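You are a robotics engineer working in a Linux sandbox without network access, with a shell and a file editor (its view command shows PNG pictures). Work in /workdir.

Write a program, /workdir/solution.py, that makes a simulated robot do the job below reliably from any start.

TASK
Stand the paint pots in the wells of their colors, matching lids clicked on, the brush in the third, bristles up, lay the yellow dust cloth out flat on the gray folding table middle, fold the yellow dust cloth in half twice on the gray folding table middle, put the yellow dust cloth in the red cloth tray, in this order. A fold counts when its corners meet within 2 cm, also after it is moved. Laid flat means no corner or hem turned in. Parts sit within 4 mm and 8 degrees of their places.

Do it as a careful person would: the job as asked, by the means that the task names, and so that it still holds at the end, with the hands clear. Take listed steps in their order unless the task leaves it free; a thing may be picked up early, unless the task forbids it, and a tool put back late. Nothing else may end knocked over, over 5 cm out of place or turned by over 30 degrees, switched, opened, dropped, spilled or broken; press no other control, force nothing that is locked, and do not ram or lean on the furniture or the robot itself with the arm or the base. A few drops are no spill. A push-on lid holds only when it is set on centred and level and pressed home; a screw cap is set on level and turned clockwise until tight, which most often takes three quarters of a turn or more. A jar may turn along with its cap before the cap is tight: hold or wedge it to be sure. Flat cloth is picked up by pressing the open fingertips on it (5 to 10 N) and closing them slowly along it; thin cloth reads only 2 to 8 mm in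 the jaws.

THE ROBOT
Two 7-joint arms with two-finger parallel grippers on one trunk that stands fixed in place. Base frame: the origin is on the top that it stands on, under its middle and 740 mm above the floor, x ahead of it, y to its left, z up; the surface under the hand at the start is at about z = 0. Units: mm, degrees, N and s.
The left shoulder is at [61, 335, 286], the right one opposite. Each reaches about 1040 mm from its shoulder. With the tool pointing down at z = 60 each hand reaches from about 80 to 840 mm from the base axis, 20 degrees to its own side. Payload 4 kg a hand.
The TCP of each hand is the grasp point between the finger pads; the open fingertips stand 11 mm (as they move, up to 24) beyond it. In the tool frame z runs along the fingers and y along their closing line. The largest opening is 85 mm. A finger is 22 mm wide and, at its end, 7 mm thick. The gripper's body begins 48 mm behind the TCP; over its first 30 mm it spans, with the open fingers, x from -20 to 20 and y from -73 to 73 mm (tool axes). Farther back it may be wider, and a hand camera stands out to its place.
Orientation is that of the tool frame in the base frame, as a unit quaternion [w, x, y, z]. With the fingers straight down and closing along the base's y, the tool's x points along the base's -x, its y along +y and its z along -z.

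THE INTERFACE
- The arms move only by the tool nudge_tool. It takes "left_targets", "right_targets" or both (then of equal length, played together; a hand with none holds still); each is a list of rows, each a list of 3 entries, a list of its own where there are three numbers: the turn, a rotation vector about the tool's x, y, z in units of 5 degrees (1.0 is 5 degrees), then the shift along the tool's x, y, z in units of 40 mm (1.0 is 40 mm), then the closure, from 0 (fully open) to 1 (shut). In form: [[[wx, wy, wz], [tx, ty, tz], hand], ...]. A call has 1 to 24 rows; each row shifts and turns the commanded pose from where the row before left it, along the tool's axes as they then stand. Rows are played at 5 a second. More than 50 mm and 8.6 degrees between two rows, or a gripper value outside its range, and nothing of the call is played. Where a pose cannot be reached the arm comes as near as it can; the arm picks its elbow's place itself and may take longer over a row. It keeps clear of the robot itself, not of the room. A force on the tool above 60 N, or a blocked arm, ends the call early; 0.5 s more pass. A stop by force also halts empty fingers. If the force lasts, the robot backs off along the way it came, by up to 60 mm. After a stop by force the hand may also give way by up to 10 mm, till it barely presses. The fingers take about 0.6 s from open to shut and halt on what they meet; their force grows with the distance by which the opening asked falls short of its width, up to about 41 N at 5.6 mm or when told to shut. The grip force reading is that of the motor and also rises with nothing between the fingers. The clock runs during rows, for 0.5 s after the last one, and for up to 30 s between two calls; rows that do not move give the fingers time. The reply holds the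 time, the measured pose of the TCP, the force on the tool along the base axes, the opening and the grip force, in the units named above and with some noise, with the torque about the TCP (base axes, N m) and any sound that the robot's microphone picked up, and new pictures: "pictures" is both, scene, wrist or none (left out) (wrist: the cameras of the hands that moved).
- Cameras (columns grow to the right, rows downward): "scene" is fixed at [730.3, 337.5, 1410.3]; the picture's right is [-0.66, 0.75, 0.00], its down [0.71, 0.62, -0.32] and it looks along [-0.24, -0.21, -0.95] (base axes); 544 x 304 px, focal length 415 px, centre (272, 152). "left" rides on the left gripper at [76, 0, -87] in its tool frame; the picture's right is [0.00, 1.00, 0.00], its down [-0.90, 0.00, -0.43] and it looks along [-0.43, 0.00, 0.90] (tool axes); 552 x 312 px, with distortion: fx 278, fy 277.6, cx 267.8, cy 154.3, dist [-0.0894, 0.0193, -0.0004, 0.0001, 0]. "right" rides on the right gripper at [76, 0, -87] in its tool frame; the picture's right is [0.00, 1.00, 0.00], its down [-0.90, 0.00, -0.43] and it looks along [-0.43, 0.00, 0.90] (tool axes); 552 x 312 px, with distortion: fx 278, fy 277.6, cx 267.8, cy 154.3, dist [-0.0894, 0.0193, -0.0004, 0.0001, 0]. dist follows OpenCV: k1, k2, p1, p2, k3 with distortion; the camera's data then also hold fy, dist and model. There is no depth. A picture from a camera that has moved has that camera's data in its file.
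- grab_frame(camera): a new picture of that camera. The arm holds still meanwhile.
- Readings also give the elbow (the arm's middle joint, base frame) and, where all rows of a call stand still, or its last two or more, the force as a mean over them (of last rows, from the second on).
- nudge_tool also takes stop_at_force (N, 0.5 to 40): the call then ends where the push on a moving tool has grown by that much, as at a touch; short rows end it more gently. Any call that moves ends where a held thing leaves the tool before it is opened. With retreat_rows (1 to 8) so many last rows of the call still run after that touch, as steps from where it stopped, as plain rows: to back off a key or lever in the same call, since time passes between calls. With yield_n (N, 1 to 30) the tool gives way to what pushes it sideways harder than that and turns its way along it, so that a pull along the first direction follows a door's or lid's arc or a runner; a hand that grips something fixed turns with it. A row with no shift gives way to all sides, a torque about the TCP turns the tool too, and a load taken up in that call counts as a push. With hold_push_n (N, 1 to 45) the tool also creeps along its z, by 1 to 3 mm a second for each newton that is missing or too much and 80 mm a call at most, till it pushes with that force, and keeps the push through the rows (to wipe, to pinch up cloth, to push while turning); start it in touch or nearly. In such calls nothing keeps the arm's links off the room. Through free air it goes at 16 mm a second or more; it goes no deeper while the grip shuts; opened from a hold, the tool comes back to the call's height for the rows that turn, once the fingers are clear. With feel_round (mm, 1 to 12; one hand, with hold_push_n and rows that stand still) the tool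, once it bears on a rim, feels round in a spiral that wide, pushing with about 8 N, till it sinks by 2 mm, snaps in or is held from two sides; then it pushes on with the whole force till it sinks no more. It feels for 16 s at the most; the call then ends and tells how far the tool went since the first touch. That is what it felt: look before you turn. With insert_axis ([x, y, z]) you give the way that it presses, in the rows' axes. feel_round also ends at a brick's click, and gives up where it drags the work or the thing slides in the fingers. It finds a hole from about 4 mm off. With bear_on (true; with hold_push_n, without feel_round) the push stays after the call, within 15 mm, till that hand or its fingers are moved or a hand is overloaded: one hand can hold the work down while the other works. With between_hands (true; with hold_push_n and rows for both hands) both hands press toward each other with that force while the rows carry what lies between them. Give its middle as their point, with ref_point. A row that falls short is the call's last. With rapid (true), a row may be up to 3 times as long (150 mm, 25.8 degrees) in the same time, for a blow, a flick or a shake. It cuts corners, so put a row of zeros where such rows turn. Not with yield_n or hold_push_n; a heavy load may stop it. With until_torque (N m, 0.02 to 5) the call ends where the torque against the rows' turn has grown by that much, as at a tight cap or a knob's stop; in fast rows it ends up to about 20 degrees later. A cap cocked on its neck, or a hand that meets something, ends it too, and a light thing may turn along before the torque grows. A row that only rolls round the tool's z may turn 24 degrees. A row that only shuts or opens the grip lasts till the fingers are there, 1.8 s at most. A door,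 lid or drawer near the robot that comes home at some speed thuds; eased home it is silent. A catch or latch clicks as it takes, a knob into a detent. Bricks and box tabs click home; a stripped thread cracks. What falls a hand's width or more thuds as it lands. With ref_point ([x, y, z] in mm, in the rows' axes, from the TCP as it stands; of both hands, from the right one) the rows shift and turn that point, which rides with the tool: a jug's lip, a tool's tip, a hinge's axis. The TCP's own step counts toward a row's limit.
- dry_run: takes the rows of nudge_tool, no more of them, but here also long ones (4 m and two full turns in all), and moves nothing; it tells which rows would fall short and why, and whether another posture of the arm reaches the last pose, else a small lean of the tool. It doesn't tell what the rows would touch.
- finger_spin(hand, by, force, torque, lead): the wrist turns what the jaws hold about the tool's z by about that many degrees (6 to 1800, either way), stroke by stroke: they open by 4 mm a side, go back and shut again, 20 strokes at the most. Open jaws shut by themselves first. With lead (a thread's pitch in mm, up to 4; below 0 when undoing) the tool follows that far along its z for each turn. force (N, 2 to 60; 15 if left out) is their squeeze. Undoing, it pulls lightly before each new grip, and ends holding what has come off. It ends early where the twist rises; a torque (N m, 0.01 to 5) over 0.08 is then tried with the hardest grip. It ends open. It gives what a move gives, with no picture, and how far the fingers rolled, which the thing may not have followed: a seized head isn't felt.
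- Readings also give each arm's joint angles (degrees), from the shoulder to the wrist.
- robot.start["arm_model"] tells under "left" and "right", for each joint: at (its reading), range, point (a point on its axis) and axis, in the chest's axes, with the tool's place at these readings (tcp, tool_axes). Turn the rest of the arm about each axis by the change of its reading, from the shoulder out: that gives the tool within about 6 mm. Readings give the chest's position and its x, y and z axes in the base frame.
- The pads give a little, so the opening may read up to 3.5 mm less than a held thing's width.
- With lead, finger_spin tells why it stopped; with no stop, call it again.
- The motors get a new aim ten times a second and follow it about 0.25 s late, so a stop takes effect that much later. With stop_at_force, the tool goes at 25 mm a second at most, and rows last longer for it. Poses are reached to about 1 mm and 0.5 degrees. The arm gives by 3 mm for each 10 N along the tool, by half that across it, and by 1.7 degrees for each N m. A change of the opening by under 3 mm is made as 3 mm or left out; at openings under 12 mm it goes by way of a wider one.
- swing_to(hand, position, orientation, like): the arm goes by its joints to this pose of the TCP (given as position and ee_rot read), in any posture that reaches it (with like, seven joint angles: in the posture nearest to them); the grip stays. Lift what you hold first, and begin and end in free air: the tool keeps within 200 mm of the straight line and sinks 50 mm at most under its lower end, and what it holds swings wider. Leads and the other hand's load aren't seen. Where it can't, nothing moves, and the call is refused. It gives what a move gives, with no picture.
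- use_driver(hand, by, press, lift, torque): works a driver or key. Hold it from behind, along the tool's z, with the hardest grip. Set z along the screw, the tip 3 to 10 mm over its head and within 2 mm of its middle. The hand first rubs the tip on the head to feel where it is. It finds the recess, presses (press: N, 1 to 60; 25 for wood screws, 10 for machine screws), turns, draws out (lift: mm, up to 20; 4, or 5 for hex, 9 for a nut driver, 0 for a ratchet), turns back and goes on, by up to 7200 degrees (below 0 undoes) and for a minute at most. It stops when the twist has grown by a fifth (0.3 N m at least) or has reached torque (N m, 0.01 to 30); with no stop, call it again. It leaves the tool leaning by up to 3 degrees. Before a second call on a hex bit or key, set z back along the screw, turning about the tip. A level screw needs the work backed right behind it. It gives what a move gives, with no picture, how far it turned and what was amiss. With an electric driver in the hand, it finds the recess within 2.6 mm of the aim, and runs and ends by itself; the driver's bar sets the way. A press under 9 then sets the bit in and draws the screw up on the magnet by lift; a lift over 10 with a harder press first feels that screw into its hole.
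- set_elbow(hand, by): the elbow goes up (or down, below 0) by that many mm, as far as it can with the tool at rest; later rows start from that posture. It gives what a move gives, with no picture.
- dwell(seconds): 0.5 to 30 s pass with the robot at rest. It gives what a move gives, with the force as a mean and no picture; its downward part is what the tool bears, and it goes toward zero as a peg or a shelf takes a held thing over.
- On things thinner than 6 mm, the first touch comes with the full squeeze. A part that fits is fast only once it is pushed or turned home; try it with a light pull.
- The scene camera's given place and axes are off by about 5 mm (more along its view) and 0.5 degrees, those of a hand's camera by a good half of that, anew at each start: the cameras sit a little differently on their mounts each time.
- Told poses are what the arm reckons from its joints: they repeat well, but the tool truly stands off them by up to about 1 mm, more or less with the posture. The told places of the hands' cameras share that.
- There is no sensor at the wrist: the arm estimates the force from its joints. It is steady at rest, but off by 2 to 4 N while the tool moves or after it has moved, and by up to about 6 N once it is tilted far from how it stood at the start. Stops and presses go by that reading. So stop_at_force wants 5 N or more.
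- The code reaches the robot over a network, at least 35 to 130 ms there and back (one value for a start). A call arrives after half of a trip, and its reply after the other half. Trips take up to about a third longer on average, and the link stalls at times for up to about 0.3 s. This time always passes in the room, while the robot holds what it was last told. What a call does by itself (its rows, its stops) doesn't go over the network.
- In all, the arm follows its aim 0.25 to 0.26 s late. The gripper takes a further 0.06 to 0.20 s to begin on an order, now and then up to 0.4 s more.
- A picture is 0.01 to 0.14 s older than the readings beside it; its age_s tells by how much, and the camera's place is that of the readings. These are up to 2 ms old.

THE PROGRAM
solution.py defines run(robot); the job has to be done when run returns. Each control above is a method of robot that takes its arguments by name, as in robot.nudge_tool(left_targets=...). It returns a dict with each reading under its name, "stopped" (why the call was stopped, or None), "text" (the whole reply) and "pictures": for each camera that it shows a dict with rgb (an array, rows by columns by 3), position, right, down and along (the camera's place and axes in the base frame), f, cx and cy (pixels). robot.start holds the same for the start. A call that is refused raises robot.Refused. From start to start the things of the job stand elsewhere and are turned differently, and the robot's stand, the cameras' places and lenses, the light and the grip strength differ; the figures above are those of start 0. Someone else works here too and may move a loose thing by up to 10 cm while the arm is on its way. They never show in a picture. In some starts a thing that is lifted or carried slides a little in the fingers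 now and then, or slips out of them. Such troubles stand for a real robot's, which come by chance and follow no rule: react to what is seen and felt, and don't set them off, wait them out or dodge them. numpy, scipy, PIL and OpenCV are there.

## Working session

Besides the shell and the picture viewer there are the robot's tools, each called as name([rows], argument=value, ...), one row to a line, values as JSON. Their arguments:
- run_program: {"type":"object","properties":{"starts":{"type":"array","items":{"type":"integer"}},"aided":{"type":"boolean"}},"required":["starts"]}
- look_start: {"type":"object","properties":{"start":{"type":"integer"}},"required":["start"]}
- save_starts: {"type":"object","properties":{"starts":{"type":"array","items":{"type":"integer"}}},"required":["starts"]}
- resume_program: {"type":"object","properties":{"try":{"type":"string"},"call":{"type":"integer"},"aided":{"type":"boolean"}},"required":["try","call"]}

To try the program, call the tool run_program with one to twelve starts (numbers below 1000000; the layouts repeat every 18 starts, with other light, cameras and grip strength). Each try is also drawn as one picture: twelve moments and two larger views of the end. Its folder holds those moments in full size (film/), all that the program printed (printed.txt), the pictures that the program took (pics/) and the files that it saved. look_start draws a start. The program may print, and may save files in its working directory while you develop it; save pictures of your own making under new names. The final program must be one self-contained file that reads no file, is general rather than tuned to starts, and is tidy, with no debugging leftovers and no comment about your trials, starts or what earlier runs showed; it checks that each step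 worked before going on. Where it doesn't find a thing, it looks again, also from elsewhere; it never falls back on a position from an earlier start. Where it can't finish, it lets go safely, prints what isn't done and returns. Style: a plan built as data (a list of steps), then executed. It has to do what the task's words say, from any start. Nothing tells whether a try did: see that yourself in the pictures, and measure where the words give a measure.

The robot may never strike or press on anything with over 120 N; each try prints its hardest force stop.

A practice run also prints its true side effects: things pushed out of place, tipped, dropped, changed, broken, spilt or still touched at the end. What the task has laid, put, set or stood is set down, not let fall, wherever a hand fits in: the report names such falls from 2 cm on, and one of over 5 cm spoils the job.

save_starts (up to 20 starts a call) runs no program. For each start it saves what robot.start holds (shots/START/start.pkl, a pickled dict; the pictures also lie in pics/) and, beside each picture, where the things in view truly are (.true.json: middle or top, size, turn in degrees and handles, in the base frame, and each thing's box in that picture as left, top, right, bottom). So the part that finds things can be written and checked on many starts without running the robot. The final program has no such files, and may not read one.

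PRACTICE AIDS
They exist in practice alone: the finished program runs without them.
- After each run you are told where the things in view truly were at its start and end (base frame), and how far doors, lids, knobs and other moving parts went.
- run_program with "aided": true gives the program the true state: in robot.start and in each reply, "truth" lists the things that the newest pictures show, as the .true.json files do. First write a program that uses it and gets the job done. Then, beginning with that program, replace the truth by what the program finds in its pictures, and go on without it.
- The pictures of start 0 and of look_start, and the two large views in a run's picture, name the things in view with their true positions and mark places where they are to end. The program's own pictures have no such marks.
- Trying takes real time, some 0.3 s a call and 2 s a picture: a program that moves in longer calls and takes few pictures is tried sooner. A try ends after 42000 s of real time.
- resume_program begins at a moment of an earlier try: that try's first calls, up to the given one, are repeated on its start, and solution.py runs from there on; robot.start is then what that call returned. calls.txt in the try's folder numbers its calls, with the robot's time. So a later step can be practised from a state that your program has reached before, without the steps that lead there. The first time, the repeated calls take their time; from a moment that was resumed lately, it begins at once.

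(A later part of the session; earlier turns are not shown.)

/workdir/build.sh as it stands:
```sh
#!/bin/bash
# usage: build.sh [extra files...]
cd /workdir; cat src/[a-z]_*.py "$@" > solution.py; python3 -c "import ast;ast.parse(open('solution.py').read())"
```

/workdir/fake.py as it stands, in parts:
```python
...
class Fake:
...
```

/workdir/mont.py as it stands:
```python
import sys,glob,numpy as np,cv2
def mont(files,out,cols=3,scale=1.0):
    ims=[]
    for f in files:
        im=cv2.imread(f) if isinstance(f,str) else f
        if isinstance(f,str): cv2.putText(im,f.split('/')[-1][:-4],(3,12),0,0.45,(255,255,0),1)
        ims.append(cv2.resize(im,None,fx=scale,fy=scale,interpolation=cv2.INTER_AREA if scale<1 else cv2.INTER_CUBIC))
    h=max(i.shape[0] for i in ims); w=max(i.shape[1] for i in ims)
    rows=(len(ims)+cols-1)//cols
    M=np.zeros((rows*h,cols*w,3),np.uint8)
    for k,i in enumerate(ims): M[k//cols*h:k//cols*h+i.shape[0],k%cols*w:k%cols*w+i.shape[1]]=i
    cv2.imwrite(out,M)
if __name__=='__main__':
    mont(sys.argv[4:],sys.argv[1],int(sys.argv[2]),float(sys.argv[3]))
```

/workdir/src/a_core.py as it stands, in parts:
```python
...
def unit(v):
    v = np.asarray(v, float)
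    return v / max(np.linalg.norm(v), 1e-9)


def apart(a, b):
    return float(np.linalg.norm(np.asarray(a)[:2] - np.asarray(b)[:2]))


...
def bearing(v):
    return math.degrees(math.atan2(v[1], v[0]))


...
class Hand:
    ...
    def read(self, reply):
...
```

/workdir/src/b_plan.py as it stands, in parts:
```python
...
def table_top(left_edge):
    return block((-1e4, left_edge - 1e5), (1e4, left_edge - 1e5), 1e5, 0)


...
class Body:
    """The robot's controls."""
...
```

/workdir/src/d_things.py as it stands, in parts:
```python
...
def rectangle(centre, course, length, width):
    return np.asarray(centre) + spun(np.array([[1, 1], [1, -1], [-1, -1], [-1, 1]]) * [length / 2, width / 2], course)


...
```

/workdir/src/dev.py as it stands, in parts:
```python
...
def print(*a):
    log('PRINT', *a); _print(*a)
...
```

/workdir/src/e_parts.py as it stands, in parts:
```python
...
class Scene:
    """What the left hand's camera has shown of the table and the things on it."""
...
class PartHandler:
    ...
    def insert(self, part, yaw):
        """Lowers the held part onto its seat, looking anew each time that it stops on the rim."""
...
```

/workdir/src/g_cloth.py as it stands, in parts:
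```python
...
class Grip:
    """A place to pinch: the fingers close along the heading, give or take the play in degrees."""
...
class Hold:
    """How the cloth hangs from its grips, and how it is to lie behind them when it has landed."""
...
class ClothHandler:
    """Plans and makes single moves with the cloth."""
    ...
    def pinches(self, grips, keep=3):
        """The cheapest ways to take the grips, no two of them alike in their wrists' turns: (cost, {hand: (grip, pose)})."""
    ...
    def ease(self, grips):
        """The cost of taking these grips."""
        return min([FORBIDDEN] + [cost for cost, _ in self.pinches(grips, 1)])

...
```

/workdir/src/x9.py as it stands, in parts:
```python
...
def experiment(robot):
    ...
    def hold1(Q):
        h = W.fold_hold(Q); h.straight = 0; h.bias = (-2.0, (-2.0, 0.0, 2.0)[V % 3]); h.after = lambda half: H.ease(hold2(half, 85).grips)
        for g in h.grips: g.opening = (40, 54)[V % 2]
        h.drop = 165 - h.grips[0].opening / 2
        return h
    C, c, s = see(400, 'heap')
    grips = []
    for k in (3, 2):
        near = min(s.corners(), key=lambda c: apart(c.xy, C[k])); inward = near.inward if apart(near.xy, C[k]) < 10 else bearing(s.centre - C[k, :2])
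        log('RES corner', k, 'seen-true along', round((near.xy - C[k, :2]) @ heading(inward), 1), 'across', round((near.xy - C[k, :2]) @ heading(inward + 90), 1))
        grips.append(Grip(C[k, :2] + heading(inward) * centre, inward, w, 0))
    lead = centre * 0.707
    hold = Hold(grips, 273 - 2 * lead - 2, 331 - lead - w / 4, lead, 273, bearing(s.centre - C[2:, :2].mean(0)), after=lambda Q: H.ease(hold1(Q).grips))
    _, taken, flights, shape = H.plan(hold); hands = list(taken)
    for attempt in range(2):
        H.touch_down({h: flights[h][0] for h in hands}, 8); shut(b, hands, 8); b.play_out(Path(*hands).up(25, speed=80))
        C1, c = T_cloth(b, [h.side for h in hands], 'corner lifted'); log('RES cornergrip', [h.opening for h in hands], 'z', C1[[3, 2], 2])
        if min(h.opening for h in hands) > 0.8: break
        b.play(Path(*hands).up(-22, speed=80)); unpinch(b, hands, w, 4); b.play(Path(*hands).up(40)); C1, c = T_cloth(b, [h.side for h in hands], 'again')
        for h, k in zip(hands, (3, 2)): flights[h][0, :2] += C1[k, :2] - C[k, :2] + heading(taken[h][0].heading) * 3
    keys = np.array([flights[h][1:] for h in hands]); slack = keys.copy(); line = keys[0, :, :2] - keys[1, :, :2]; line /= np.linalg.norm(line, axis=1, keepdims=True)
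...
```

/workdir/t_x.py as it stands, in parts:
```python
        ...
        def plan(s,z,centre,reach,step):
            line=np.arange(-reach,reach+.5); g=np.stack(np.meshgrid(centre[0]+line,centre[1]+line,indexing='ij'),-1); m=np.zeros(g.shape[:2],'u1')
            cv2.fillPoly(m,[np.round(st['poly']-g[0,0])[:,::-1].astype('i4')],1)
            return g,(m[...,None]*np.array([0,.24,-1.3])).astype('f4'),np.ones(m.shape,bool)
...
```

```bash
cd /workdir && cat src/f_sheet.py src/i_main.py t_x.py lib.py; sed -n 1,140p src/e_parts.py
```

```text
# ---------------------------------------------------------------- seeing the cloth

CLOTH = np.array([330.0, 270.0])


def fit_line(points):
    """A point on the line through these points, its direction, and how far they stray from it."""
    dx, dy, x, y = cv2.fitLine(np.float32(points), cv2.DIST_HUBER, 0.7, 0.01, 0.01)[:, 0].astype(float)
    along = np.array([dx, dy]) * np.sign(np.array([dx, dy]) @ (points[-1] - points[0]))
    return np.array([x, y]), along, float(np.std((points - (x, y)) @ across(along)))


def crossing(first, second):
    normal = across(second[1])
    return first[0] + first[1] * ((second[0] - first[0]) @ normal) / (first[1] @ normal + 1e-9)


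@dataclasses.dataclass(eq=False)
class Corner:
    """A point of the outline that may be one of the cloth's corners."""
    xy: np.ndarray
    inward: float
    index: int
    trust: float


class Sheet:
    """The cloth as one picture shows it from above: its outline runs anticlockwise, a point to each mm."""

    def __init__(self, view, near, reach=330, z=2.0):
        self.grid, colours, seen = view.plan(z, near, reach, 1.0)
        self.shade = colours[..., 0]
        red, blue = colours[..., 1], colours[..., 2]
        yellow = (blue < -0.52) & (red < 0.6) & (red < -0.45 * blue) & seen
        sheen = (blue < -0.3) & (red < -0.45 * blue) & (red > 0) & (self.shade > 0) & seen
        found = blobs(opened(closed(yellow | sheen & closed(yellow, 12), 2), 2), 2500)
        if not found:
            raise Trouble("the cloth is not in sight")
        self.mask = ndimage.binary_fill_holes(found[0])
        border = max(cv2.findContours(self.mask.astype(np.uint8), cv2.RETR_EXTERNAL, cv2.CHAIN_APPROX_NONE)[0], key=len)[:, 0]
        self.whole = ndimage.minimum_filter(seen, 9, mode="constant")[border[:, 1], border[:, 0]].mean() > 0.985
        points = ndimage.gaussian_filter1d(self.grid[border[:, 1], border[:, 0]], 1.5, axis=0, mode="wrap")
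        points = points[::int(np.sign(cv2.contourArea(np.float32(points), True)))]
        run = np.r_[0, np.cumsum(np.linalg.norm(np.diff(points, axis=0), axis=1))]
        self.outline = np.array([np.interp(np.arange(run[-1]), run, column) for column in points.T]).T
        self.area, self.centre = float(self.mask.sum()), self.grid[self.mask].mean(0)

    def stretch(self, first, last):
        return self.outline.take(np.arange(first, last), 0, mode="wrap")

    def quad(self):
        """The four-sided figure that fits the outline; its first side is a long one."""
        box = rectangle(*box_round(self.outline))[::-1]
        box = np.roll(box, int(apart(box[0], box[1]) < apart(box[1], box[2])), 0)
        lines = []
        for a, b in zip(box, np.roll(box, -1, 0)):
            along, depth = ((self.outline - a) @ np.c_[unit(b - a), across(unit(b - a))]).T
            mine = (depth < 45) & (along > 14) & (along < apart(a, b) - 14)
            lines.append(fit_line(self.outline[mine][np.argsort(along[mine])]) if mine.sum() > 20 else (a, unit(b - a)))
        return np.array([crossing(lines[i - 1], lines[i]) for i in range(4)])

    def flaws(self, size):
        """How far the outline is from a rectangle of this size, in mm: in its sides' lengths, and at its worst point."""
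        quad = self.quad()
        lengths = np.linalg.norm(np.roll(quad, -1, 0) - quad, axis=1)
        sides = np.array([block(a, b, 0, 0) for a, b in zip(quad, np.roll(quad, 1, 0))])
        cut = np.linalg.norm(self.outline[:, None] - quad, axis=2).min(0)
        return lengths - np.tile(size, 2), max(cut.max(), plan_gap(self.outline, sides).min(1).max())

    def fits(self, size, share, slack, flaw):
        """Whether it covers this share of a rectangle, with its sides and its worst point no farther off than so many mm."""
        lengths, worst = self.flaws(size)
        return self.area > share * np.prod(size) and abs(lengths).max() < slack and worst < flaw

    @property
    def folded(self):
        """Whether it is small and square like a cloth that is folded."""
        return self.area < 0.6 * np.prod(CLOTH) and self.area > 0.88 * np.prod(box_round(self.outline)[2:])

    def roughness(self, region):
        """The steepest changes of shade within a region, in per cent for each mm."""
        slopes = np.hypot(*np.gradient(cv2.GaussianBlur(self.shade, (0, 0), 1.8)))
        return 100 * float(np.percentile(slopes[region], 97)) if region.any() else math.inf

    def inside(self, margin):
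        return cv2.distanceTransform(self.mask.astype(np.uint8), cv2.DIST_L2, 3) > margin

    def corners(self):
        """The outline's points that look most like a corner lying flat: sharp, square, straight-sided and smooth."""
        before, after = (np.roll(self.outline, step, 0) - self.outline for step in (14, -14))
        angles = np.degrees(np.arctan2(after[:, 0] * before[:, 1] - after[:, 1] * before[:, 0], (after * before).sum(1))) % 360
        inside, corners = self.inside(4), []
        for i in np.flatnonzero((angles == ndimage.minimum_filter1d(angles, 41, mode="wrap")) & (angles < 135)):
            first, second = fit_line(self.stretch(i - 30, i - 4)), fit_line(self.stretch(i + 5, i + 31))
            angle = 180 - wrap(bearing(second[1]) - bearing(first[1]))
            blunt = min(apart(crossing(first, second), self.outline[i]), 8.0)
            inward = bearing(second[1] - first[1])
            rough = self.roughness(inside & (np.linalg.norm(self.grid - self.outline[i], axis=2) < 42))
            doubt = ((angle - 90) / 22) ** 2 + (max(0.0, blunt - 2) / 2.5) ** 2 + ((first[2] + second[2]) / 1.2) ** 2 \
                + min(3.0, (rough / 2.5) ** 2)
            corners.append(Corner(self.outline[i] - heading(inward) * min(blunt, 2.5), inward, i, math.exp(-doubt / 2)))
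        return sorted(corners, key=lambda corner: -corner.trust)


# ---------------------------------------------------------------- the job

@dataclasses.dataclass
class Step:
    """A step of the job. Where it fails, the job goes on from the step that is named, or else from the next one."""
    words: str
    action: object
    back_to: str = None
    vital: bool = False


def make_plan(scene):
    parts, cloth = PartHandler(scene), ClothWork(scene)
    flat = "lay the cloth out flat"
    return [Step("find the things", scene.survey, "find the things", vital=True),
            *[Step(words, functools.partial(parts.fit_in, name)) for words, name in (
                ("stand the cream pot in its well", "cream pot"), ("stand the green pot in its well", "green pot"),
                ("click the cream lid on", "cream lid"), ("click the green lid on", "green lid"),
                ("stand the brush in the third well", "brush"))],
            Step(flat, cloth.lay_flat, flat, vital=True),
            Step("fold the cloth in half", cloth.fold_once, flat, vital=True),
            Step("fold the cloth in half again", cloth.fold_again, flat, vital=True),
            Step("put the cloth in the tray", cloth.stow, flat, vital=True)]


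def clear_away(body):
    """Lowers whatever the hands still hold, lets go and takes them up out of the way."""
    for hand in body.hands:
        with contextlib.suppress(Trouble, body.robot.Refused):
            if hand.aim[6] < 5 and hand.opening > 0.8:
                body.play(Path(hand).up(min(-1, 20 - tip_of(hand.aim)[2]), speed=25), stop_at_force=8)
            if hand.aim[6] < 40 or tip_of(hand.aim)[2] < SAFE_HEIGHT:
                body.play(Path(hand).grip(max(44, hand.aim[6]), 3).up(max(1, SAFE_HEIGHT - tip_of(hand.aim)[2])))


def execute(plan, body, repeats=5):
    """Goes through the plan; gives the steps that are not done."""
    index, undone = 0, []
    while index < len(plan):
        step = plan[index]
        try:
            step.action()
        except (Trouble, body.robot.Refused) as trouble:
            print(f"{step.words}: {trouble}")
            clear_away(body)
            if step.back_to and repeats:
                index, repeats = [other.words for other in plan].index(step.back_to), repeats - 1
                continue
            if step.vital:
                return undone + plan[index:]
            undone.append(step)
        index += 1
    return undone


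def run(robot):
    body = Body(robot)
    undone = execute(make_plan(Scene(body)), body)
    clear_away(body)
    print("not done: " + "; ".join(step.words for step in undone) if undone else "all done")
"""dry test of an experiment build on the kinematic stand-in"""
import sys,os,numpy as np,cv2,types
import lib
from fake import Fake
src=open('/workdir/solution.py').read()
for n in map(int,sys.argv[1:]):
    d=f'/tmp/fk/x_start{n}'; os.makedirs(d,exist_ok=True); os.chdir(d)
    for f in ('log.txt','shots.pk'):
        if os.path.exists(f): os.remove(f)
    M={}; exec(src,M); r=Fake(n,M); T=r.T; cl=T['yellow dust cloth']
    def survey(sc):
        hc=np.array(T['pot holder']['centre'][:2]); sc.middle=hc-(400,34); sc.body.table=M['table_top'](sc.middle[1]+450); sc.holder.xy=hc
        sc.tray.xy=np.array(T['red cloth tray']['centre'][:2]); sc.tray.yaw=T['red cloth tray']['yaw']; sc.tray.find=lambda *a:True; sc.gray=np.ones(3)
    M['Scene'].survey=survey
    st=dict(n=0,shape=None,poly=np.array(cl['own_corners'])[:,:2],hold=None)
    class V:
        def plan(s,z,centre,reach,step):
            line=np.arange(-reach,reach+.5); g=np.stack(np.meshgrid(centre[0]+line,centre[1]+line,indexing='ij'),-1); m=np.zeros(g.shape[:2],'u1')
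            cv2.fillPoly(m,[np.round(st['poly']-g[0,0])[:,::-1].astype('i4')],1)
            return g,(m[...,None]*np.array([0,.24,-1.3])).astype('f4'),np.ones(m.shape,bool)
    def shoot(sc):
        Q=st['shape']
        if Q is not None:
            st['poly']=Q; L=M['apart'](Q[0],Q[3]); C=Q[[3,2,1,0]] if L>200 else Q[[3,2,2,3]] if L>150 else Q[[3,3,3,3]]
            cl['own_corners']=np.c_[C,np.ones(4)].tolist(); st['shape']=None
        sc.body.robot.grab_frame(camera='left'); return V()
    M['Scene'].shoot=shoot
    plan=M['ClothHandler'].plan
    def _plan(self,hold):
        p=plan(self,hold); st['shape']=p and p[3]; print('plan',p and (round(p[0]),p[3].mean(0).round(),round(M['bearing'](p[3][0]-p[3][3])),round(self.outside(p[3]),2))); return p
    M['ClothHandler'].plan=_plan
    M['run'](r); print(n,'clock',r.r['clock']); os.system("grep -A12 'RES CRASH' log.txt; grep -c RES log.txt; grep SWING log.txt")
import glob,pickle,numpy as np,cv2
from mont import mont
exec(''.join(open(f).read() for f in sorted(glob.glob('/workdir/src/[a-z]_*.py'))))
np.set_printoptions(precision=2,suppress=True,linewidth=200)
STARTS=(12,28,48,46,84,64,120,138,156,174,192,210)
def shots(run,s): return pickle.load(open(f'/workdir/runs/{run}_start{s}/shots.pkl','rb'))
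def gray_of(S):
    sh=S[0]; v=View(sh['pic'],85,np.zeros(6),np.ones(3)); g,_,ok=v.plan(0,(500,340),140,5); return np.median(sample(v.rgb,v.pixels(np.dstack([g,0*g[...,0]])))[ok],0)
def view_of(sh,gray,mount=np.zeros(6)): return View(sh['pic'],sh['opening'][sh['camera']],mount,gray)
def canvas(v,k=2,gain=110): return cv2.resize(np.clip(v.light[...,::-1]*gain,0,255).astype('u1'),None,fx=k,fy=k,interpolation=cv2.INTER_CUBIC)
def dots(im,px,col=(255,0,0),k=2,r=1):
    for p in np.reshape(px,(-1,2)): cv2.circle(im,tuple(np.round(((p+.5)*k-.5)*16).astype(int).tolist()),r*16,col,-1,cv2.LINE_AA,4)
def all_parts(): return [Pot('green paint pot','green'),Pot('cream paint pot','cream'),Lid('green pot lid','green'),Lid('cream pot lid','cream'),Brush('stubby touch-up brush','handle')]
def layout(n):
    import json; T={}
    for f in glob.glob(f'/workdir/shots/{n%18}/**/*.true.json',recursive=True):
        d=json.load(open(f)); d=d if isinstance(d,list) else d.get('things',d)
        for t in d: T[t['name']]=t
    return T
def sheet_img(sh,label='',half=230,res=1.15,C=None,extra=None):
    c=sh.centre; g=np.arange(-half,half,res); X,Y=np.meshgrid(c[0]-g,c[1]-g,indexing='ij'); v=sh.view
    im=np.clip(sample(v.light,v.pixels(np.dstack([X,Y,0*X+2])))[...,::-1]*140,0,255).astype('u1').copy()
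    to=lambda p:(int(round((c[1]-p[1]+half)/res)),int(round((c[0]-p[0]+half)/res)))
    for p in sh.outline[::5]: cv2.circle(im,to(p),0,(0,0,255),-1)
    for k,p in enumerate(C if C is not None else []): cv2.circle(im,to(p),2,(255,0,0),-1); cv2.putText(im,str(k),to(np.array(p[:2])+(-12,0)),0,.4,(255,255,255))
    cv2.putText(im,label,(3,12),0,.45,(255,255,0),1)
    return im,to
def load(run,s):
    out=[]
    with open(f'/workdir/runs/{run}_start{s}/shots.pk','rb') as f:
        while True:
            try: out.append(pickle.load(f))
            except EOFError: break
    for sh in out:
        if sh['gray'] is None and len(out)>1: sh['gray']=out[1]['gray']
    return out
def seen(sh): return View(sh['pic'],sh['opening'][sh['camera']],sh['mount'],sh['gray'])
def starts_of(run): return sorted(int(d.split('start')[1]) for d in glob.glob(f'/workdir/runs/{run}_start*') if d.split('start')[1].isdigit())


# ---------------------------------------------------------------- looking about

SURVEY = (((430, 330), 450, 0), ((640, 300), 450, 0), ((540, 20), 430, -20))
FURTHER = (((560, 440), 340, 30), ((700, 160), 340, -10), ((340, 400), 340, 20), ((400, 130), 340, -20),
           ((700, 420), 340, 10), ((480, -120), 380, -40), ((260, 60), 400, -20))
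HALF_TABLE = np.array([540.0, 450.0])


class Scene:
    """What the left hand's camera has shown of the table and the things on it."""

    def __init__(self, body):
        self.body, self.hand = body, body.left
        self.mount, self.gray = np.zeros(6), None
        self.holder, self.tray = Holder(), Tray()
        self.parts = {part.name: part for part in (
            Pot("cream pot", "cream"), Pot("green pot", "green"), Lid("cream lid", "cream"), Lid("green lid", "green"),
            Brush("brush", "handle"))}
        self.seated, self.heap, self.middle = [], [], None
        body.things = self.blocks

    def blocks(self, without=()):
        things = [thing for thing in (self.holder, self.tray, *self.parts.values()) if thing not in without]
        return [piece for thing in things if thing.xy is not None for piece in thing.blocks] + self.heap

    def shoot(self):
        picture = self.body.robot.grab_frame(camera="left")["pictures"]["left"]
        view = View(picture, self.hand.opening, self.mount, np.ones(3) if self.gray is None else self.gray)
        if self.gray is None:
            colours = view.plan(0, view.place, 150, 5)[1].reshape(-1, 3)
            shade, red, blue = np.median(colours, 0)
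            self.gray = np.exp(shade + np.array([red, 0, blue]))
            view.balance(self.gray)
        return view

    def look(self, xy, height, yaw=None, tilt=CAMERA_TILT, ahead=0.0):
        """A picture from above with this place so far ahead of its middle, taken in an easy pose near the one asked for."""
        hand = self.hand
        yaw = hand.outward(xy) / 2 if yaw is None else yaw
        options = np.array(list(itertools.product((0, -25, 25, -50, 50, -80, 80), (0, -8, 8, -16, 16, -24), (0, -40))))
        poses = np.array([view_pose(xy[:2] - heading(yaw + turn) * ahead, height + lower, yaw + turn, tilt + more)
                          for turn, more, lower in options])
        costs = self.body.rate({hand: poses[:, None]}) + ((options / [50, 12, 40]) ** 2).sum(1)
        self.body.travel({hand: poses[np.argmin(costs)]})
        self.body.play(Path(hand).wait(1))
        return self.shoot()

    def follow_holder(self, view):
        seen = self.holder.find(view)
        for part in self.seated if seen else ():
            part.xy = self.holder.well(part.colour)
        return seen

    def assign(self, parts, views, near, reach, foot=0.0):
        """Seeks these parts round a place, no two of them on one spot; gives those that were found."""
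        grid = np.mgrid[-reach:reach:4.0, -reach:reach:4.0].reshape(2, -1).T + near[:2]
        taken = [piece for thing in (self.holder, *self.parts.values()) if thing not in parts and thing.xy is not None
                 and not (foot and thing is self.holder) for piece in thing.blocks]
        grid = grid[plan_gap(grid, np.array(taken)).min(1) > 6] if taken else grid
        options = [[(score, xy) for score, xy in sightings(part, views, grid, foot) if score > part.LEAST_MATCH]
                   + [(0.0, None)] for part in parts]

        def worth(choice):
            places = [xy for _, xy in choice if xy is not None]
            return sum(score for score, _ in choice) - any(apart(a, b) < 32 for a, b in itertools.combinations(places, 2))

        found = []
        for part, (_, xy) in zip(parts, max(itertools.product(*options), key=worth)):
            if xy is not None:
                part.xy, part.foot = xy, foot
                found.append(part)
        return found

    def mark_heap(self, views):
        """Notes where the crumpled cloth lies, to keep clear of it."""
        cells = np.zeros((0, 2))
        for view in views:
            grid, colours, seen = view.plan(10, (320, 80), 360, 6)
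            cells = np.vstack([cells, grid[opened((likeness(colours, "yellow") > 0.4) & seen, 1)]])
        spots, counts = np.unique(np.round(cells / 45) * 45, axis=0, return_counts=True)
        self.heap = [block(xy, xy, 20, 35) for xy in spots[counts > 30]]

    def survey(self):
        """Finds the table's edges and all that stands on it, and learns how the camera sits."""
        body, parts = self.body, list(self.parts.values())
        body.travel({self.hand: view_pose(*SURVEY[0]), body.right: body.rest_pose(body.right)})
        views, calibrated = [], False
        for count, spot in enumerate(SURVEY + FURTHER, 1):
            views.append(self.look(*spot))
            for box in (self.holder, self.tray):
                if box.xy is None or apart(box.xy, views[-1].place) < 200:
                    box.find(views[-1], views[-1].place, 400)
            if count < len(SURVEY) or self.holder.xy is None:
                continue
            if not calibrated:
                calibrated = self.calibrate()
                for view in views:
                    view.mount(self.mount)
            edges = table_edge(views, 0, (100, 480)), table_edge(views, 1, (280, 680))
            if len(self.assign(parts, views, np.array([520, 200]), 420)) == len(parts) and None not in edges \
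                    and self.tray.xy is not None:
                break
        if self.holder.xy is None or None in edges:
            raise Trouble("the pot holder or the table's edges were not found")
        self.middle = np.array(edges) - HALF_TABLE
        body.table = table_top(edges[1])
        self.mark_heap(views)

    def calibrate(self):
        """Learns how the camera sits from pictures of the holder from four sides."""
        views = []
        for yaw, height, tilt in ((-100, 250, 20), (-10, 240, 25), (80, 250, 20), (10, 250, 5)):
            views.append(self.look(self.holder.xy, height, yaw, tilt))
            self.holder.find(views[-1])
        mount, miss = self.holder.calibrate(views)
        if miss < 1.5:
            self.mount = mount
            views[-1].mount(mount)
            self.holder.find(views[-1])
        return miss < 1.5

    def seek(self, part):
        """Looks for a loose part: where it was last known, and then all over the table."""
        views, was = [], part.xy
        for spot in (((was, 330),) if was is not None else ()) + SURVEY + FURTHER:
            views.append(self.look(*spot))
            if apart(views[-1].place, self.holder.xy) < 160:
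                self.follow_holder(views[-1])
            loose = [other for other in self.parts.values() if other not in self.seated
                     and (other is part or other.xy is not None and apart(other.xy, views[-1].place) < 200)]
            for foot in (0.0, self.holder.TOP):
                near, reach = (self.holder.xy, 100) if foot else (views[-1].place, 400)
                if part in self.assign([part] if foot else loose, views[-1:], near, reach, foot):
                    return
        raise Trouble(f"the {part.name} was not found")


# ---------------------------------------------------------------- handling pots, lids and the brush
```

```bash
cd /workdir && ./build.sh src/dev.py src/x9.py && timeout 560 python3 t_x.py 12 138 156 174 2>&1 | tail -50
```

```text
19
12
19
12
plan (0, array([270.,  70.]), -90, np.float64(0.0))
plan (2, array([270., 100.]), -75, np.float64(0.0))
plan (3, array([310., 100.]), 15, np.float64(0.0))
plan (3, array([310., 100.]), 15, np.float64(0.0))
plan (3, array([310., 100.]), 15, np.float64(0.0))
plan (3, array([310., 100.]), 15, np.float64(0.0))
12 clock 164.40000000000003
plan (0, array([270.,  70.]), -90, np.float64(0.0))
plan (2, array([270., 100.]), -75, np.float64(0.0))
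plan None
138 clock 77.0
plan (0, array([270.,  70.]), -90, np.float64(0.0))
plan (2, array([270., 100.]), -75, np.float64(0.0))
plan (3, array([310., 100.]), 15, np.float64(0.0))
plan (3, array([310., 100.]), 15, np.float64(0.0))
plan (3, array([310., 100.]), 15, np.float64(0.0))
plan (3, array([310., 100.]), 15, np.float64(0.0))
156 clock 165.40000000000006
plan (0, array([250., 100.]), -45, np.float64(0.01))
plan (1, array([270.,  70.]), -15, np.float64(0.0))
plan None
174 clock 82.40000000000002
```

```bash
cd /workdir && cat fake.py && cat > t_f2.py <<'EOF'
"""where is the hanging second fold feasible?"""
import lib,numpy as np,time
from lib import *
from fake import Fake
import sys
def hold2(Q, op, lean=-40):
    Q = np.roll(Q, -int(apart(Q[1], Q[2]) > apart(Q[0], Q[1])), 0); a, e = Q[:2].mean(0), Q[2:].mean(0); line = unit(e - a)
    return Hold([Grip(xy, bearing(line) + 90, op, height=3.0, upright=6) for xy in (a + line * 14, e - line * 14)], apart(a, e) - 30, 137 - op / 2, op / 2 - 8, 165, lean=lean)
def setup(n):
    r=Fake(n,vars(lib)); T=r.T; b=Body(r); sc=Scene(b)
    hc=np.array(T['pot holder']['centre'][:2]); sc.middle=hc-(400,34); b.table=table_top(sc.middle[1]+450); sc.holder.xy=hc
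    sc.tray.xy=np.array(T['red cloth tray']['centre'][:2]); sc.tray.yaw=T['red cloth tray']['yaw']
    return r,b,sc,ClothHandler(sc)
if __name__=='__main__':
  for n in map(int,sys.argv[1:]):
    r,b,sc,H=setup(n); print(n,sc.middle,sc.tray.xy,b.left.model.shoulder,b.right.model.shoulder)
    for dx,dy in ((40,-30),(80,-30),(110,-30),(80,30),(80,-90)):
        row=[]
        for course in range(-90,90,30):
            Q=rectangle(sc.middle+(dx,dy),course,165,273); h=hold2(Q,70); p=H.plan(h)
            row.append(f"{course}: {H.ease(h.grips):5.1f}/{p[0] if p else -1:5.1f}")
        print((dx,dy),' | '.join(row))
EOF
timeout 570 python3 t_f2.py 12 10 0
```

```text
"""A kinematic stand-in for the robot, to check plans offline."""
import pickle,numpy as np
from scipy.spatial.transform import Rotation
class Fake:
    class Refused(Exception): pass
    def __init__(s,n,M,truth=None):
        import glob,json
        s.start=pickle.load(open(f'/workdir/shots/{n%18}/start.pkl','rb')); s.M=M
        T={}
        for f in glob.glob(f'/workdir/shots/{n%18}/**/*.true.json',recursive=True):
            d=json.load(open(f)); d=d if isinstance(d,list) else d.get('things',d)
            for t in d: T[t['name']]=t
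        s.T=T; s.start['truth']=list(T.values()); s.r=dict(s.start); s.r['text']=''; s.r['stopped']=None; s.r['clock']=0.
        s.h={k:M['Hand'](k,s.start) for k in('left','right')}
        s.st={k:[h.pose[:3].copy(),M['axes_of'](h.pose),h.joints.copy(),85.] for k,h in s.h.items()}
    def out(s):
        for k,(p,R,q,w) in s.st.items():
            t,A,_,_=s.h[k].model.forward(q[None]); x,y,z,ww=Rotation.from_matrix(A[0]).as_quat()
            s.r.update({k+'_position':t[0],k+'_ee_rot':[ww,x,y,z],k+'_joint angles':np.degrees(q),k+'_gripper_width':max(w,3.)})
        return dict(s.r)
    def nudge_tool(s,left_targets=None,right_targets=None,**o):
        for k,rows in(('left',left_targets),('right',right_targets)):
            if rows is None: continue
            assert 1<=len(rows)<=24
            p,R,q,w=s.st[k]
            for a,t,c in rows:
                assert np.linalg.norm(a)*5<=8.6 and np.linalg.norm(t)*40<=50,(a,t)
                p=p+R@np.array(t)*40; R=R@Rotation.from_rotvec(np.array(a)*5,degrees=True).as_matrix(); w=85*(1-c)
                q=s.h[k].model.follow(q[None],s.M['pose_of'](p,R,0,w)[None],12)[0][0]
            s.st[k]=[p,R,q,w]
        s.r['clock']+=len(left_targets or right_targets)*.2+.6
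        return s.out()
    def _up(s,k):
        p,R,q,w=s.st[k]; s.h[k].read(s.out()); s.st[k][2]=s.h[k].model.upright(s.h[k].pose[None])[0]
    def set_elbow(s,hand,by): s._up(hand); s.r['clock']+=2; return s.out()
    def swing_to(s,hand,position,orientation,like):
        w,x,y,z=orientation; s.st[hand][:3]=np.array(position),Rotation.from_quat([x,y,z,w]).as_matrix(),np.radians(like); s.r['clock']+=6; return s.out()
    def grab_frame(s,camera): return dict(pictures=s.start['pictures'],truth=list(s.T.values()),text='')
12 [250. 100.] [587. -51.] [ 60.  335.3 285.8] [  63.7 -333.9  285.8]
(40, -30) -90:   0.5/  1.3 | -60: 100.0/ -1.0 | -30:   1.1/  2.4 | 0:   0.6/  1.0 | 30:   0.4/  1.0 | 60:   6.8/  8.7
(80, -30) -90:   0.4/  1.6 | -60:   0.9/  2.5 | -30:   1.1/  2.8 | 0:   0.7/  1.2 | 30:   0.5/  1.0 | 60:   6.8/  8.7
(110, -30) -90:   0.4/  1.6 | -60:   0.7/  1.6 | -30:   3.8/  4.3 | 0:   0.8/  1.3 | 30:   0.6/  1.1 | 60:   6.8/  8.7
(80, 30) -90:   0.5/  1.7 | -60:   1.0/  2.4 | -30:   2.3/  4.2 | 0:   1.0/  1.5 | 30:   0.5/  1.0 | 60:   6.8/  8.7
(80, -90) -90:   0.4/  1.6 | -60:   6.8/ 10.1 | -30:   0.7/  1.7 | 0:   0.7/  1.0 | 30:   0.6/  1.1 | 60:   6.8/  8.7
10 [250. 100.] [ 580. -134.] [ 55.1 332.8 286.1] [  62.8 -334.3  286.1]
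(40, -30) -90:   0.5/  1.3 | -60: 100.0/ -1.0 | -30:   1.1/  2.4 | 0:   0.6/  1.0 | 30:   0.4/  1.0 | 60:   6.8/  8.7
(80, -30) -90:   0.4/  1.6 | -60:   0.9/  2.5 | -30:   1.1/  2.7 | 0:   0.7/  1.2 | 30:   0.5/  1.0 | 60:   6.8/  8.7
(110, -30) -90:   0.4/  1.6 | -60:   0.7/  1.6 | -30:   3.8/  4.3 | 0:   0.8/  1.3 | 30:   0.6/  1.1 | 60:   6.8/  8.7
(80, 30) -90:   0.5/  1.7 | -60:   1.0/  2.4 | -30:   2.3/  4.2 | 0:   0.9/  1.4 | 30:   0.5/  1.0 | 60:   6.8/  8.7
(80, -90) -90:   0.4/  1.7 | -60:   6.8/ 10.2 | -30:   0.7/  1.4 | 0:   0.7/  1.1 | 30:   0.6/  1.1 | 60:   6.8/  8.7
0 [200. 100.] [ 512. -107.] [ 60.87 335.29 285.9 ] [  63.83 -333.81  285.9 ]
(40, -30) -90:   1.3/  2.9 | -60: 100.0/ -1.0 | -30:   1.4/  3.4 | 0:   1.0/  2.1 | 30:   2.3/  5.0 | 60:   7.0/  9.2
(80, -30) -90:   0.6/  1.8 | -60: 100.0/ -1.0 | -30:   1.1/  2.9 | 0:   0.6/  1.4 | 30:   0.4/  2.6 | 60:   6.8/  8.9
(110, -30) -90:   0.4/  2.0 | -60:   1.2/  3.4 | -30:   1.1/  3.0 | 0:   0.6/  1.4 | 30:   0.5/  2.2 | 60:   6.8/  8.7
(80, 30) -90:   1.4/  3.2 | -60:   7.2/  9.5 | -30:   1.8/  4.3 | 0:   0.7/  2.1 | 30:   0.4/  3.1 | 60:   6.9/  9.0
(80, -90) -90:   0.4/  2.0 | -60:   7.4/ 11.4 | -30:   0.5/  1.6 | 0:   0.8/  1.6 | 30:   0.5/  2.2 | 60:   7.0/  9.4
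```

```bash
cd /workdir && python3 - <<'EOF'
s=open('src/x9.py').read()
s=s.replace("h.after = lambda half: H.ease(hold2(half, 85).grips)","h.after = lambda half: H.ease(hold2(half, 85).grips) + 12 * math.sin(math.radians(2 * bearing(half[0] - half[3]))) ** 2")
s=s.replace("after=lambda Q: H.ease(hold1(Q).grips))","after=lambda Q: H.ease(hold1(Q).grips) + 3 * math.sin(math.radians(2 * bearing(Q[0] - Q[3]))) ** 2)")
open('src/x9.py','w').write(s)
EOF
./build.sh src/dev.py src/x9.py && timeout 570 python3 t_x.py 12 28 48 46 84 64 120 138 156 174 192 210 2>&1 | grep -v '^[0-9]*$' | awk '{printf "%s; ", $0} /clock/{print ""}' | sed 's/array//g; s/np.float64//g; s/plan //g' | cut -c1-210
```

```text
(0, ([270.,  70.]), -90, (0.0)); (2, ([250.,  70.]), -90, (0.0)); (2, ([310., 100.]), 0, (0.0)); (2, ([310., 100.]), 0, (0.0)); (2, ([310., 100.]), 0, (0.0)); (2, ([310., 100.]), 15, (0.0)); 12 clock 161.200000
(3, ([290., 130.]), -15, (0.03)); (2, ([270.,  70.]), 0, (0.0)); None; 28 clock 85.79999999999997; 
(3, ([250.,  70.]), -75, (0.01)); (2, ([270., 100.]), -90, (0.0)); (2, ([310., 100.]), 0, (0.0)); (2, ([310., 100.]), 0, (0.0)); (2, ([310., 100.]), 0, (0.0)); (2, ([310., 100.]), 0, (0.0)); 48 clock 154.400000
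(3, ([250.,  70.]), -75, (0.02)); (2, ([250.,  70.]), -90, (0.0)); None; 46 clock 78.4; 
(0, ([270.,  70.]), -90, (0.0)); (2, ([250.,  70.]), -90, (0.0)); (2, ([310., 100.]), 15, (0.0)); (2, ([310., 100.]), 0, (0.0)); (2, ([310., 100.]), 15, (0.0)); (2, ([310., 100.]), 15, (0.0)); 84 clock 169.2000
(3, ([290., 130.]), -15, (0.03)); (2, ([270.,  70.]), 0, (0.0)); None; 64 clock 84.79999999999997; 
(3, ([250.,  70.]), -75, (0.01)); (2, ([270., 100.]), -90, (0.0)); (2, ([310., 100.]), 0, (0.0)); (2, ([310., 100.]), 0, (0.0)); (2, ([310., 100.]), 0, (0.0)); (2, ([310., 100.]), 0, (0.0)); 120 clock 166.6; 
(0, ([270.,  70.]), -90, (0.0)); (2, ([250.,  70.]), -90, (0.0)); None; 138 clock 74.0; 
(0, ([270.,  70.]), -90, (0.0)); (2, ([250.,  70.]), -90, (0.0)); (2, ([310., 100.]), 15, (0.0)); (2, ([310., 100.]), 15, (0.0)); (2, ([310., 100.]), 0, (0.0)); (2, ([310., 100.]), 15, (0.0)); 156 clock 162.200
(3, ([250.,  70.]), -75, (0.01)); (2, ([250.,  70.]), -90, (0.0)); None; 174 clock 78.19999999999999; 
(3, ([250.,  70.]), -75, (0.01)); (2, ([270., 100.]), -90, (0.0)); (2, ([310., 100.]), 0, (0.0)); (2, ([310., 100.]), 0, (0.0)); (2, ([310., 100.]), 0, (0.0)); (2, ([310., 100.]), 0, (0.0)); 192 clock 160.00000
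(0, ([270.,  70.]), -90, (0.0)); (2, ([250.,  70.]), -90, (0.0)); None; 210 clock 71.8; 
```

```bash
cd /workdir && cat > /tmp/dbg.py <<'EOF'
import sys; sys.path.insert(0,'/workdir')
from t_f2 import *
r,b,sc,H=setup(138)
for op in (24,40,54,70,85):
  for c in ((250,70),(270,70),(270,100)):
    Q=rectangle(np.array(c,float),-90,165,273); h=hold2(Q,op); p=H.plan(h); print(op,c,H.ease(h.grips),p and p[0])
h=hold2(rectangle(np.array((250,70.)),-90,165,273),24)
print([(c,[(k.side,v[1]) for k,v in t.items()]) for c,t in H.pinches(h.grips)])
EOF
python3 /tmp/dbg.py; grep -n "RES" /tmp/fk/x_start138/log.txt | cut -c1-200
```

```text
24 (250, 70) 1.0224728049673801 2.0951592407421677
24 (270, 70) 0.7121523125191265 1.4966958492251636
24 (270, 100) 1.138462728324179 2.3164384912375704
40 (250, 70) 1.0287258130741952 2.102479058527435
40 (270, 70) 0.716427767432467 1.5298583180177476
40 (270, 100) 1.145471915306366 2.3255373964041612
54 (250, 70) 1.0379624956738887 2.120601939051152
54 (270, 70) 0.722315702281968 1.5318245476563215
54 (270, 100) 1.1558198359499539 2.3458594670835797
70 (250, 70) 1.0529510156867574 2.15056780914419
70 (270, 70) 0.7321960130683944 1.5508104815919221
70 (270, 100) 1.1725868074847714 2.3794239672253346
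85 (250, 70) 1.0714612609412093 2.18755360728752
85 (270, 70) 0.7444528813989805 1.569240722208038
85 (270, 100) 1.1932457709670534 2.4200992515136157
[(1.0224728049673801, [('right', array([250.  ,   1.44,  27.4 , -90.  ,   0.  ,   4.  ,  24.  ])), ('left', array([250.  , 138.5 ,  26.78,  90.  ,  -0.  ,   0.  ,  24.  ]))])]
1:RES variant 7 corner 30 21 press 9
15:RES corner 3 seen-true along 0.3 across 0.6
16:RES corner 2 seen-true along 0.1 across -0.2
39:RES cornergrip [3.0, 3.0] z [1. 2.]
48:RES stretch speed 12 from 197 to 273 planned 241 [[0.0, 0.0, 0.0], [0.0, 0.0, 0.0]] [3.0, 3.0] 
91:RES unpinched 03:125 12:161 23:227 01:132 z [1. 1. 2. 1.] top 61.0 0.34
92:RES up 03:125 12:161 23:227 01:132 z [1. 1. 2. 1.] top 61.0 0.34
93:RES patted 03:125 12:161 23:227 01:132 z [1. 1. 2. 1.] top 61.0 0.34
104:RES flaws [-6.  2. -6.  2.] 1.4944155515821422
125:RES grip1 [3.0, 3.0]
151:RES fold1 skew 0 course -90 low (3, 2) low-top (ahead,left) [[0.0, 0.0], [0.0, 0.0]] z [1. 1. 1. 1.] top 61.0
152:RES no plan for fold 2
```

```bash
cd /workdir && cat > /tmp/dbg.py <<'EOF'
import sys; sys.path.insert(0,'/workdir')
from t_f2 import *
r,b,sc,H=setup(138)
for sh in range(4):
  for d in (1,-1):
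    Q=np.roll(rectangle(np.array((250,70.)),-90,165,273)[::d],sh,0); h=hold2(Q,54); p=H.plan(h); print(sh,d,[g.xy for g in h.grips],H.ease(h.grips),p and p[0])
for w,L in ((165,273),(165,300),(165,331)):
  for dy in (-20,-10,0,10,20):
    h=hold2(rectangle(np.array((250,70.+dy)),-90,w,L),54); print(w,L,dy,H.ease(h.grips))
EOF
python3 /tmp/dbg.py; grep -n "SHOT" /tmp/fk/x_start138/log.txt | cut -c1-200 | tail -3
```

```text
0 1 [array([250. ,   1.5]), array([250. , 138.5])] 1.0379624956738887 2.120601939051152
0 -1 [array([250. , 138.5]), array([250. ,   1.5])] 1.037962495673887 2.1206019390511495
1 1 [array([250. ,   1.5]), array([250. , 138.5])] 1.0379624956738887 2.120601939051152
1 -1 [array([250. , 138.5]), array([250. ,   1.5])] 1.037962495673887 2.1206019390511495
2 1 [array([250. , 138.5]), array([250. ,   1.5])] 1.037962495673887 2.1206019390511495
2 -1 [array([250. ,   1.5]), array([250. , 138.5])] 1.0379624956738887 2.120601939051152
3 1 [array([250. , 138.5]), array([250. ,   1.5])] 1.037962495673887 2.1206019390511495
3 -1 [array([250. ,   1.5]), array([250. , 138.5])] 1.0379624956738887 2.120601939051152
165 273 -20 0.7280780424358532
165 273 -10 0.8709296185164959
165 273 0 1.0379624956738887
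165 273 10 1.2267476409089222
165 273 20 1.434759942691044
165 300 -20 0.7280780424358532
165 300 -10 0.8709296185164959
165 300 0 1.0379624956738887
165 300 10 1.2267476409089222
165 300 20 1.434759942691044
165 331 -20 0.7280780424358532
165 331 -10 0.8709296185164959
165 331 0 1.0379624956738887
165 331 10 1.2267476409089222
165 331 20 1.434759942691044
86:SHOT 8 patted CLOTH [[327, 94, 1], [197, 115, 1], [180, -45, 2], [403, -5, 1]] open 0.34 top 61.0
103:SHOT 9 flat CLOTH [[406, 231, 1], [133, 231, 1], [133, -91, 1], [406, -91, 1]] open 0.34 top 61.0
150:SHOT 10 half CLOTH [[385, 145, 1], [385, 145, 1], [385, 145, 1], [385, 145, 1]] open 0.34 top 61.0
```

```bash
cd /workdir && sed -i "s|h.drop = 165 - h.grips\[0\].opening / 2|h.drop = 165 - h.grips[0].opening / 2; h.lead = h.grips[0].opening / 2 - 8|" src/x9.py && ./build.sh src/dev.py src/x9.py && timeout 570 python3 t_x.py 28 46 138 174 2>&1 | grep -v '^[0-9]*$' | awk '{printf "%s; ", $0} /clock/{print ""}' | sed 's/array//g; s/np.float64//g; s/plan //g' | cut -c1-250
```

```text
(3, ([290., 130.]), -15, (0.03)); (2, ([270.,  70.]), 0, (0.0)); (1, ([270., 100.]), -75, (0.0)); (1, ([270., 100.]), -75, (0.0)); (1, ([270.,  70.]), -75, (0.0)); (1, ([270., 100.]), -75, (0.0)); 28 clock 191.19999999999996; 
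(3, ([250.,  70.]), -75, (0.02)); (2, ([250.,  70.]), -90, (0.0)); (2, ([310., 100.]), 0, (0.0)); (2, ([310., 100.]), 0, (0.0)); (2, ([310., 100.]), 15, (0.0)); (2, ([310., 100.]), 0, (0.0)); 46 clock 168.8; 
(0, ([270.,  70.]), -90, (0.0)); (2, ([270., 100.]), -90, (0.0)); (2, ([310., 100.]), 0, (0.0)); (2, ([310., 100.]), 0, (0.0)); (2, ([310., 100.]), 0, (0.0)); (2, ([310., 100.]), 0, (0.0)); 138 clock 164.20000000000005; 
(3, ([250.,  70.]), -75, (0.01)); (2, ([250.,  70.]), -90, (0.0)); (2, ([310., 100.]), 15, (0.0)); (2, ([310., 100.]), 0, (0.0)); (2, ([310., 100.]), 0, (0.0)); (2, ([310., 100.]), 15, (0.0)); 174 clock 164.20000000000002; 
```

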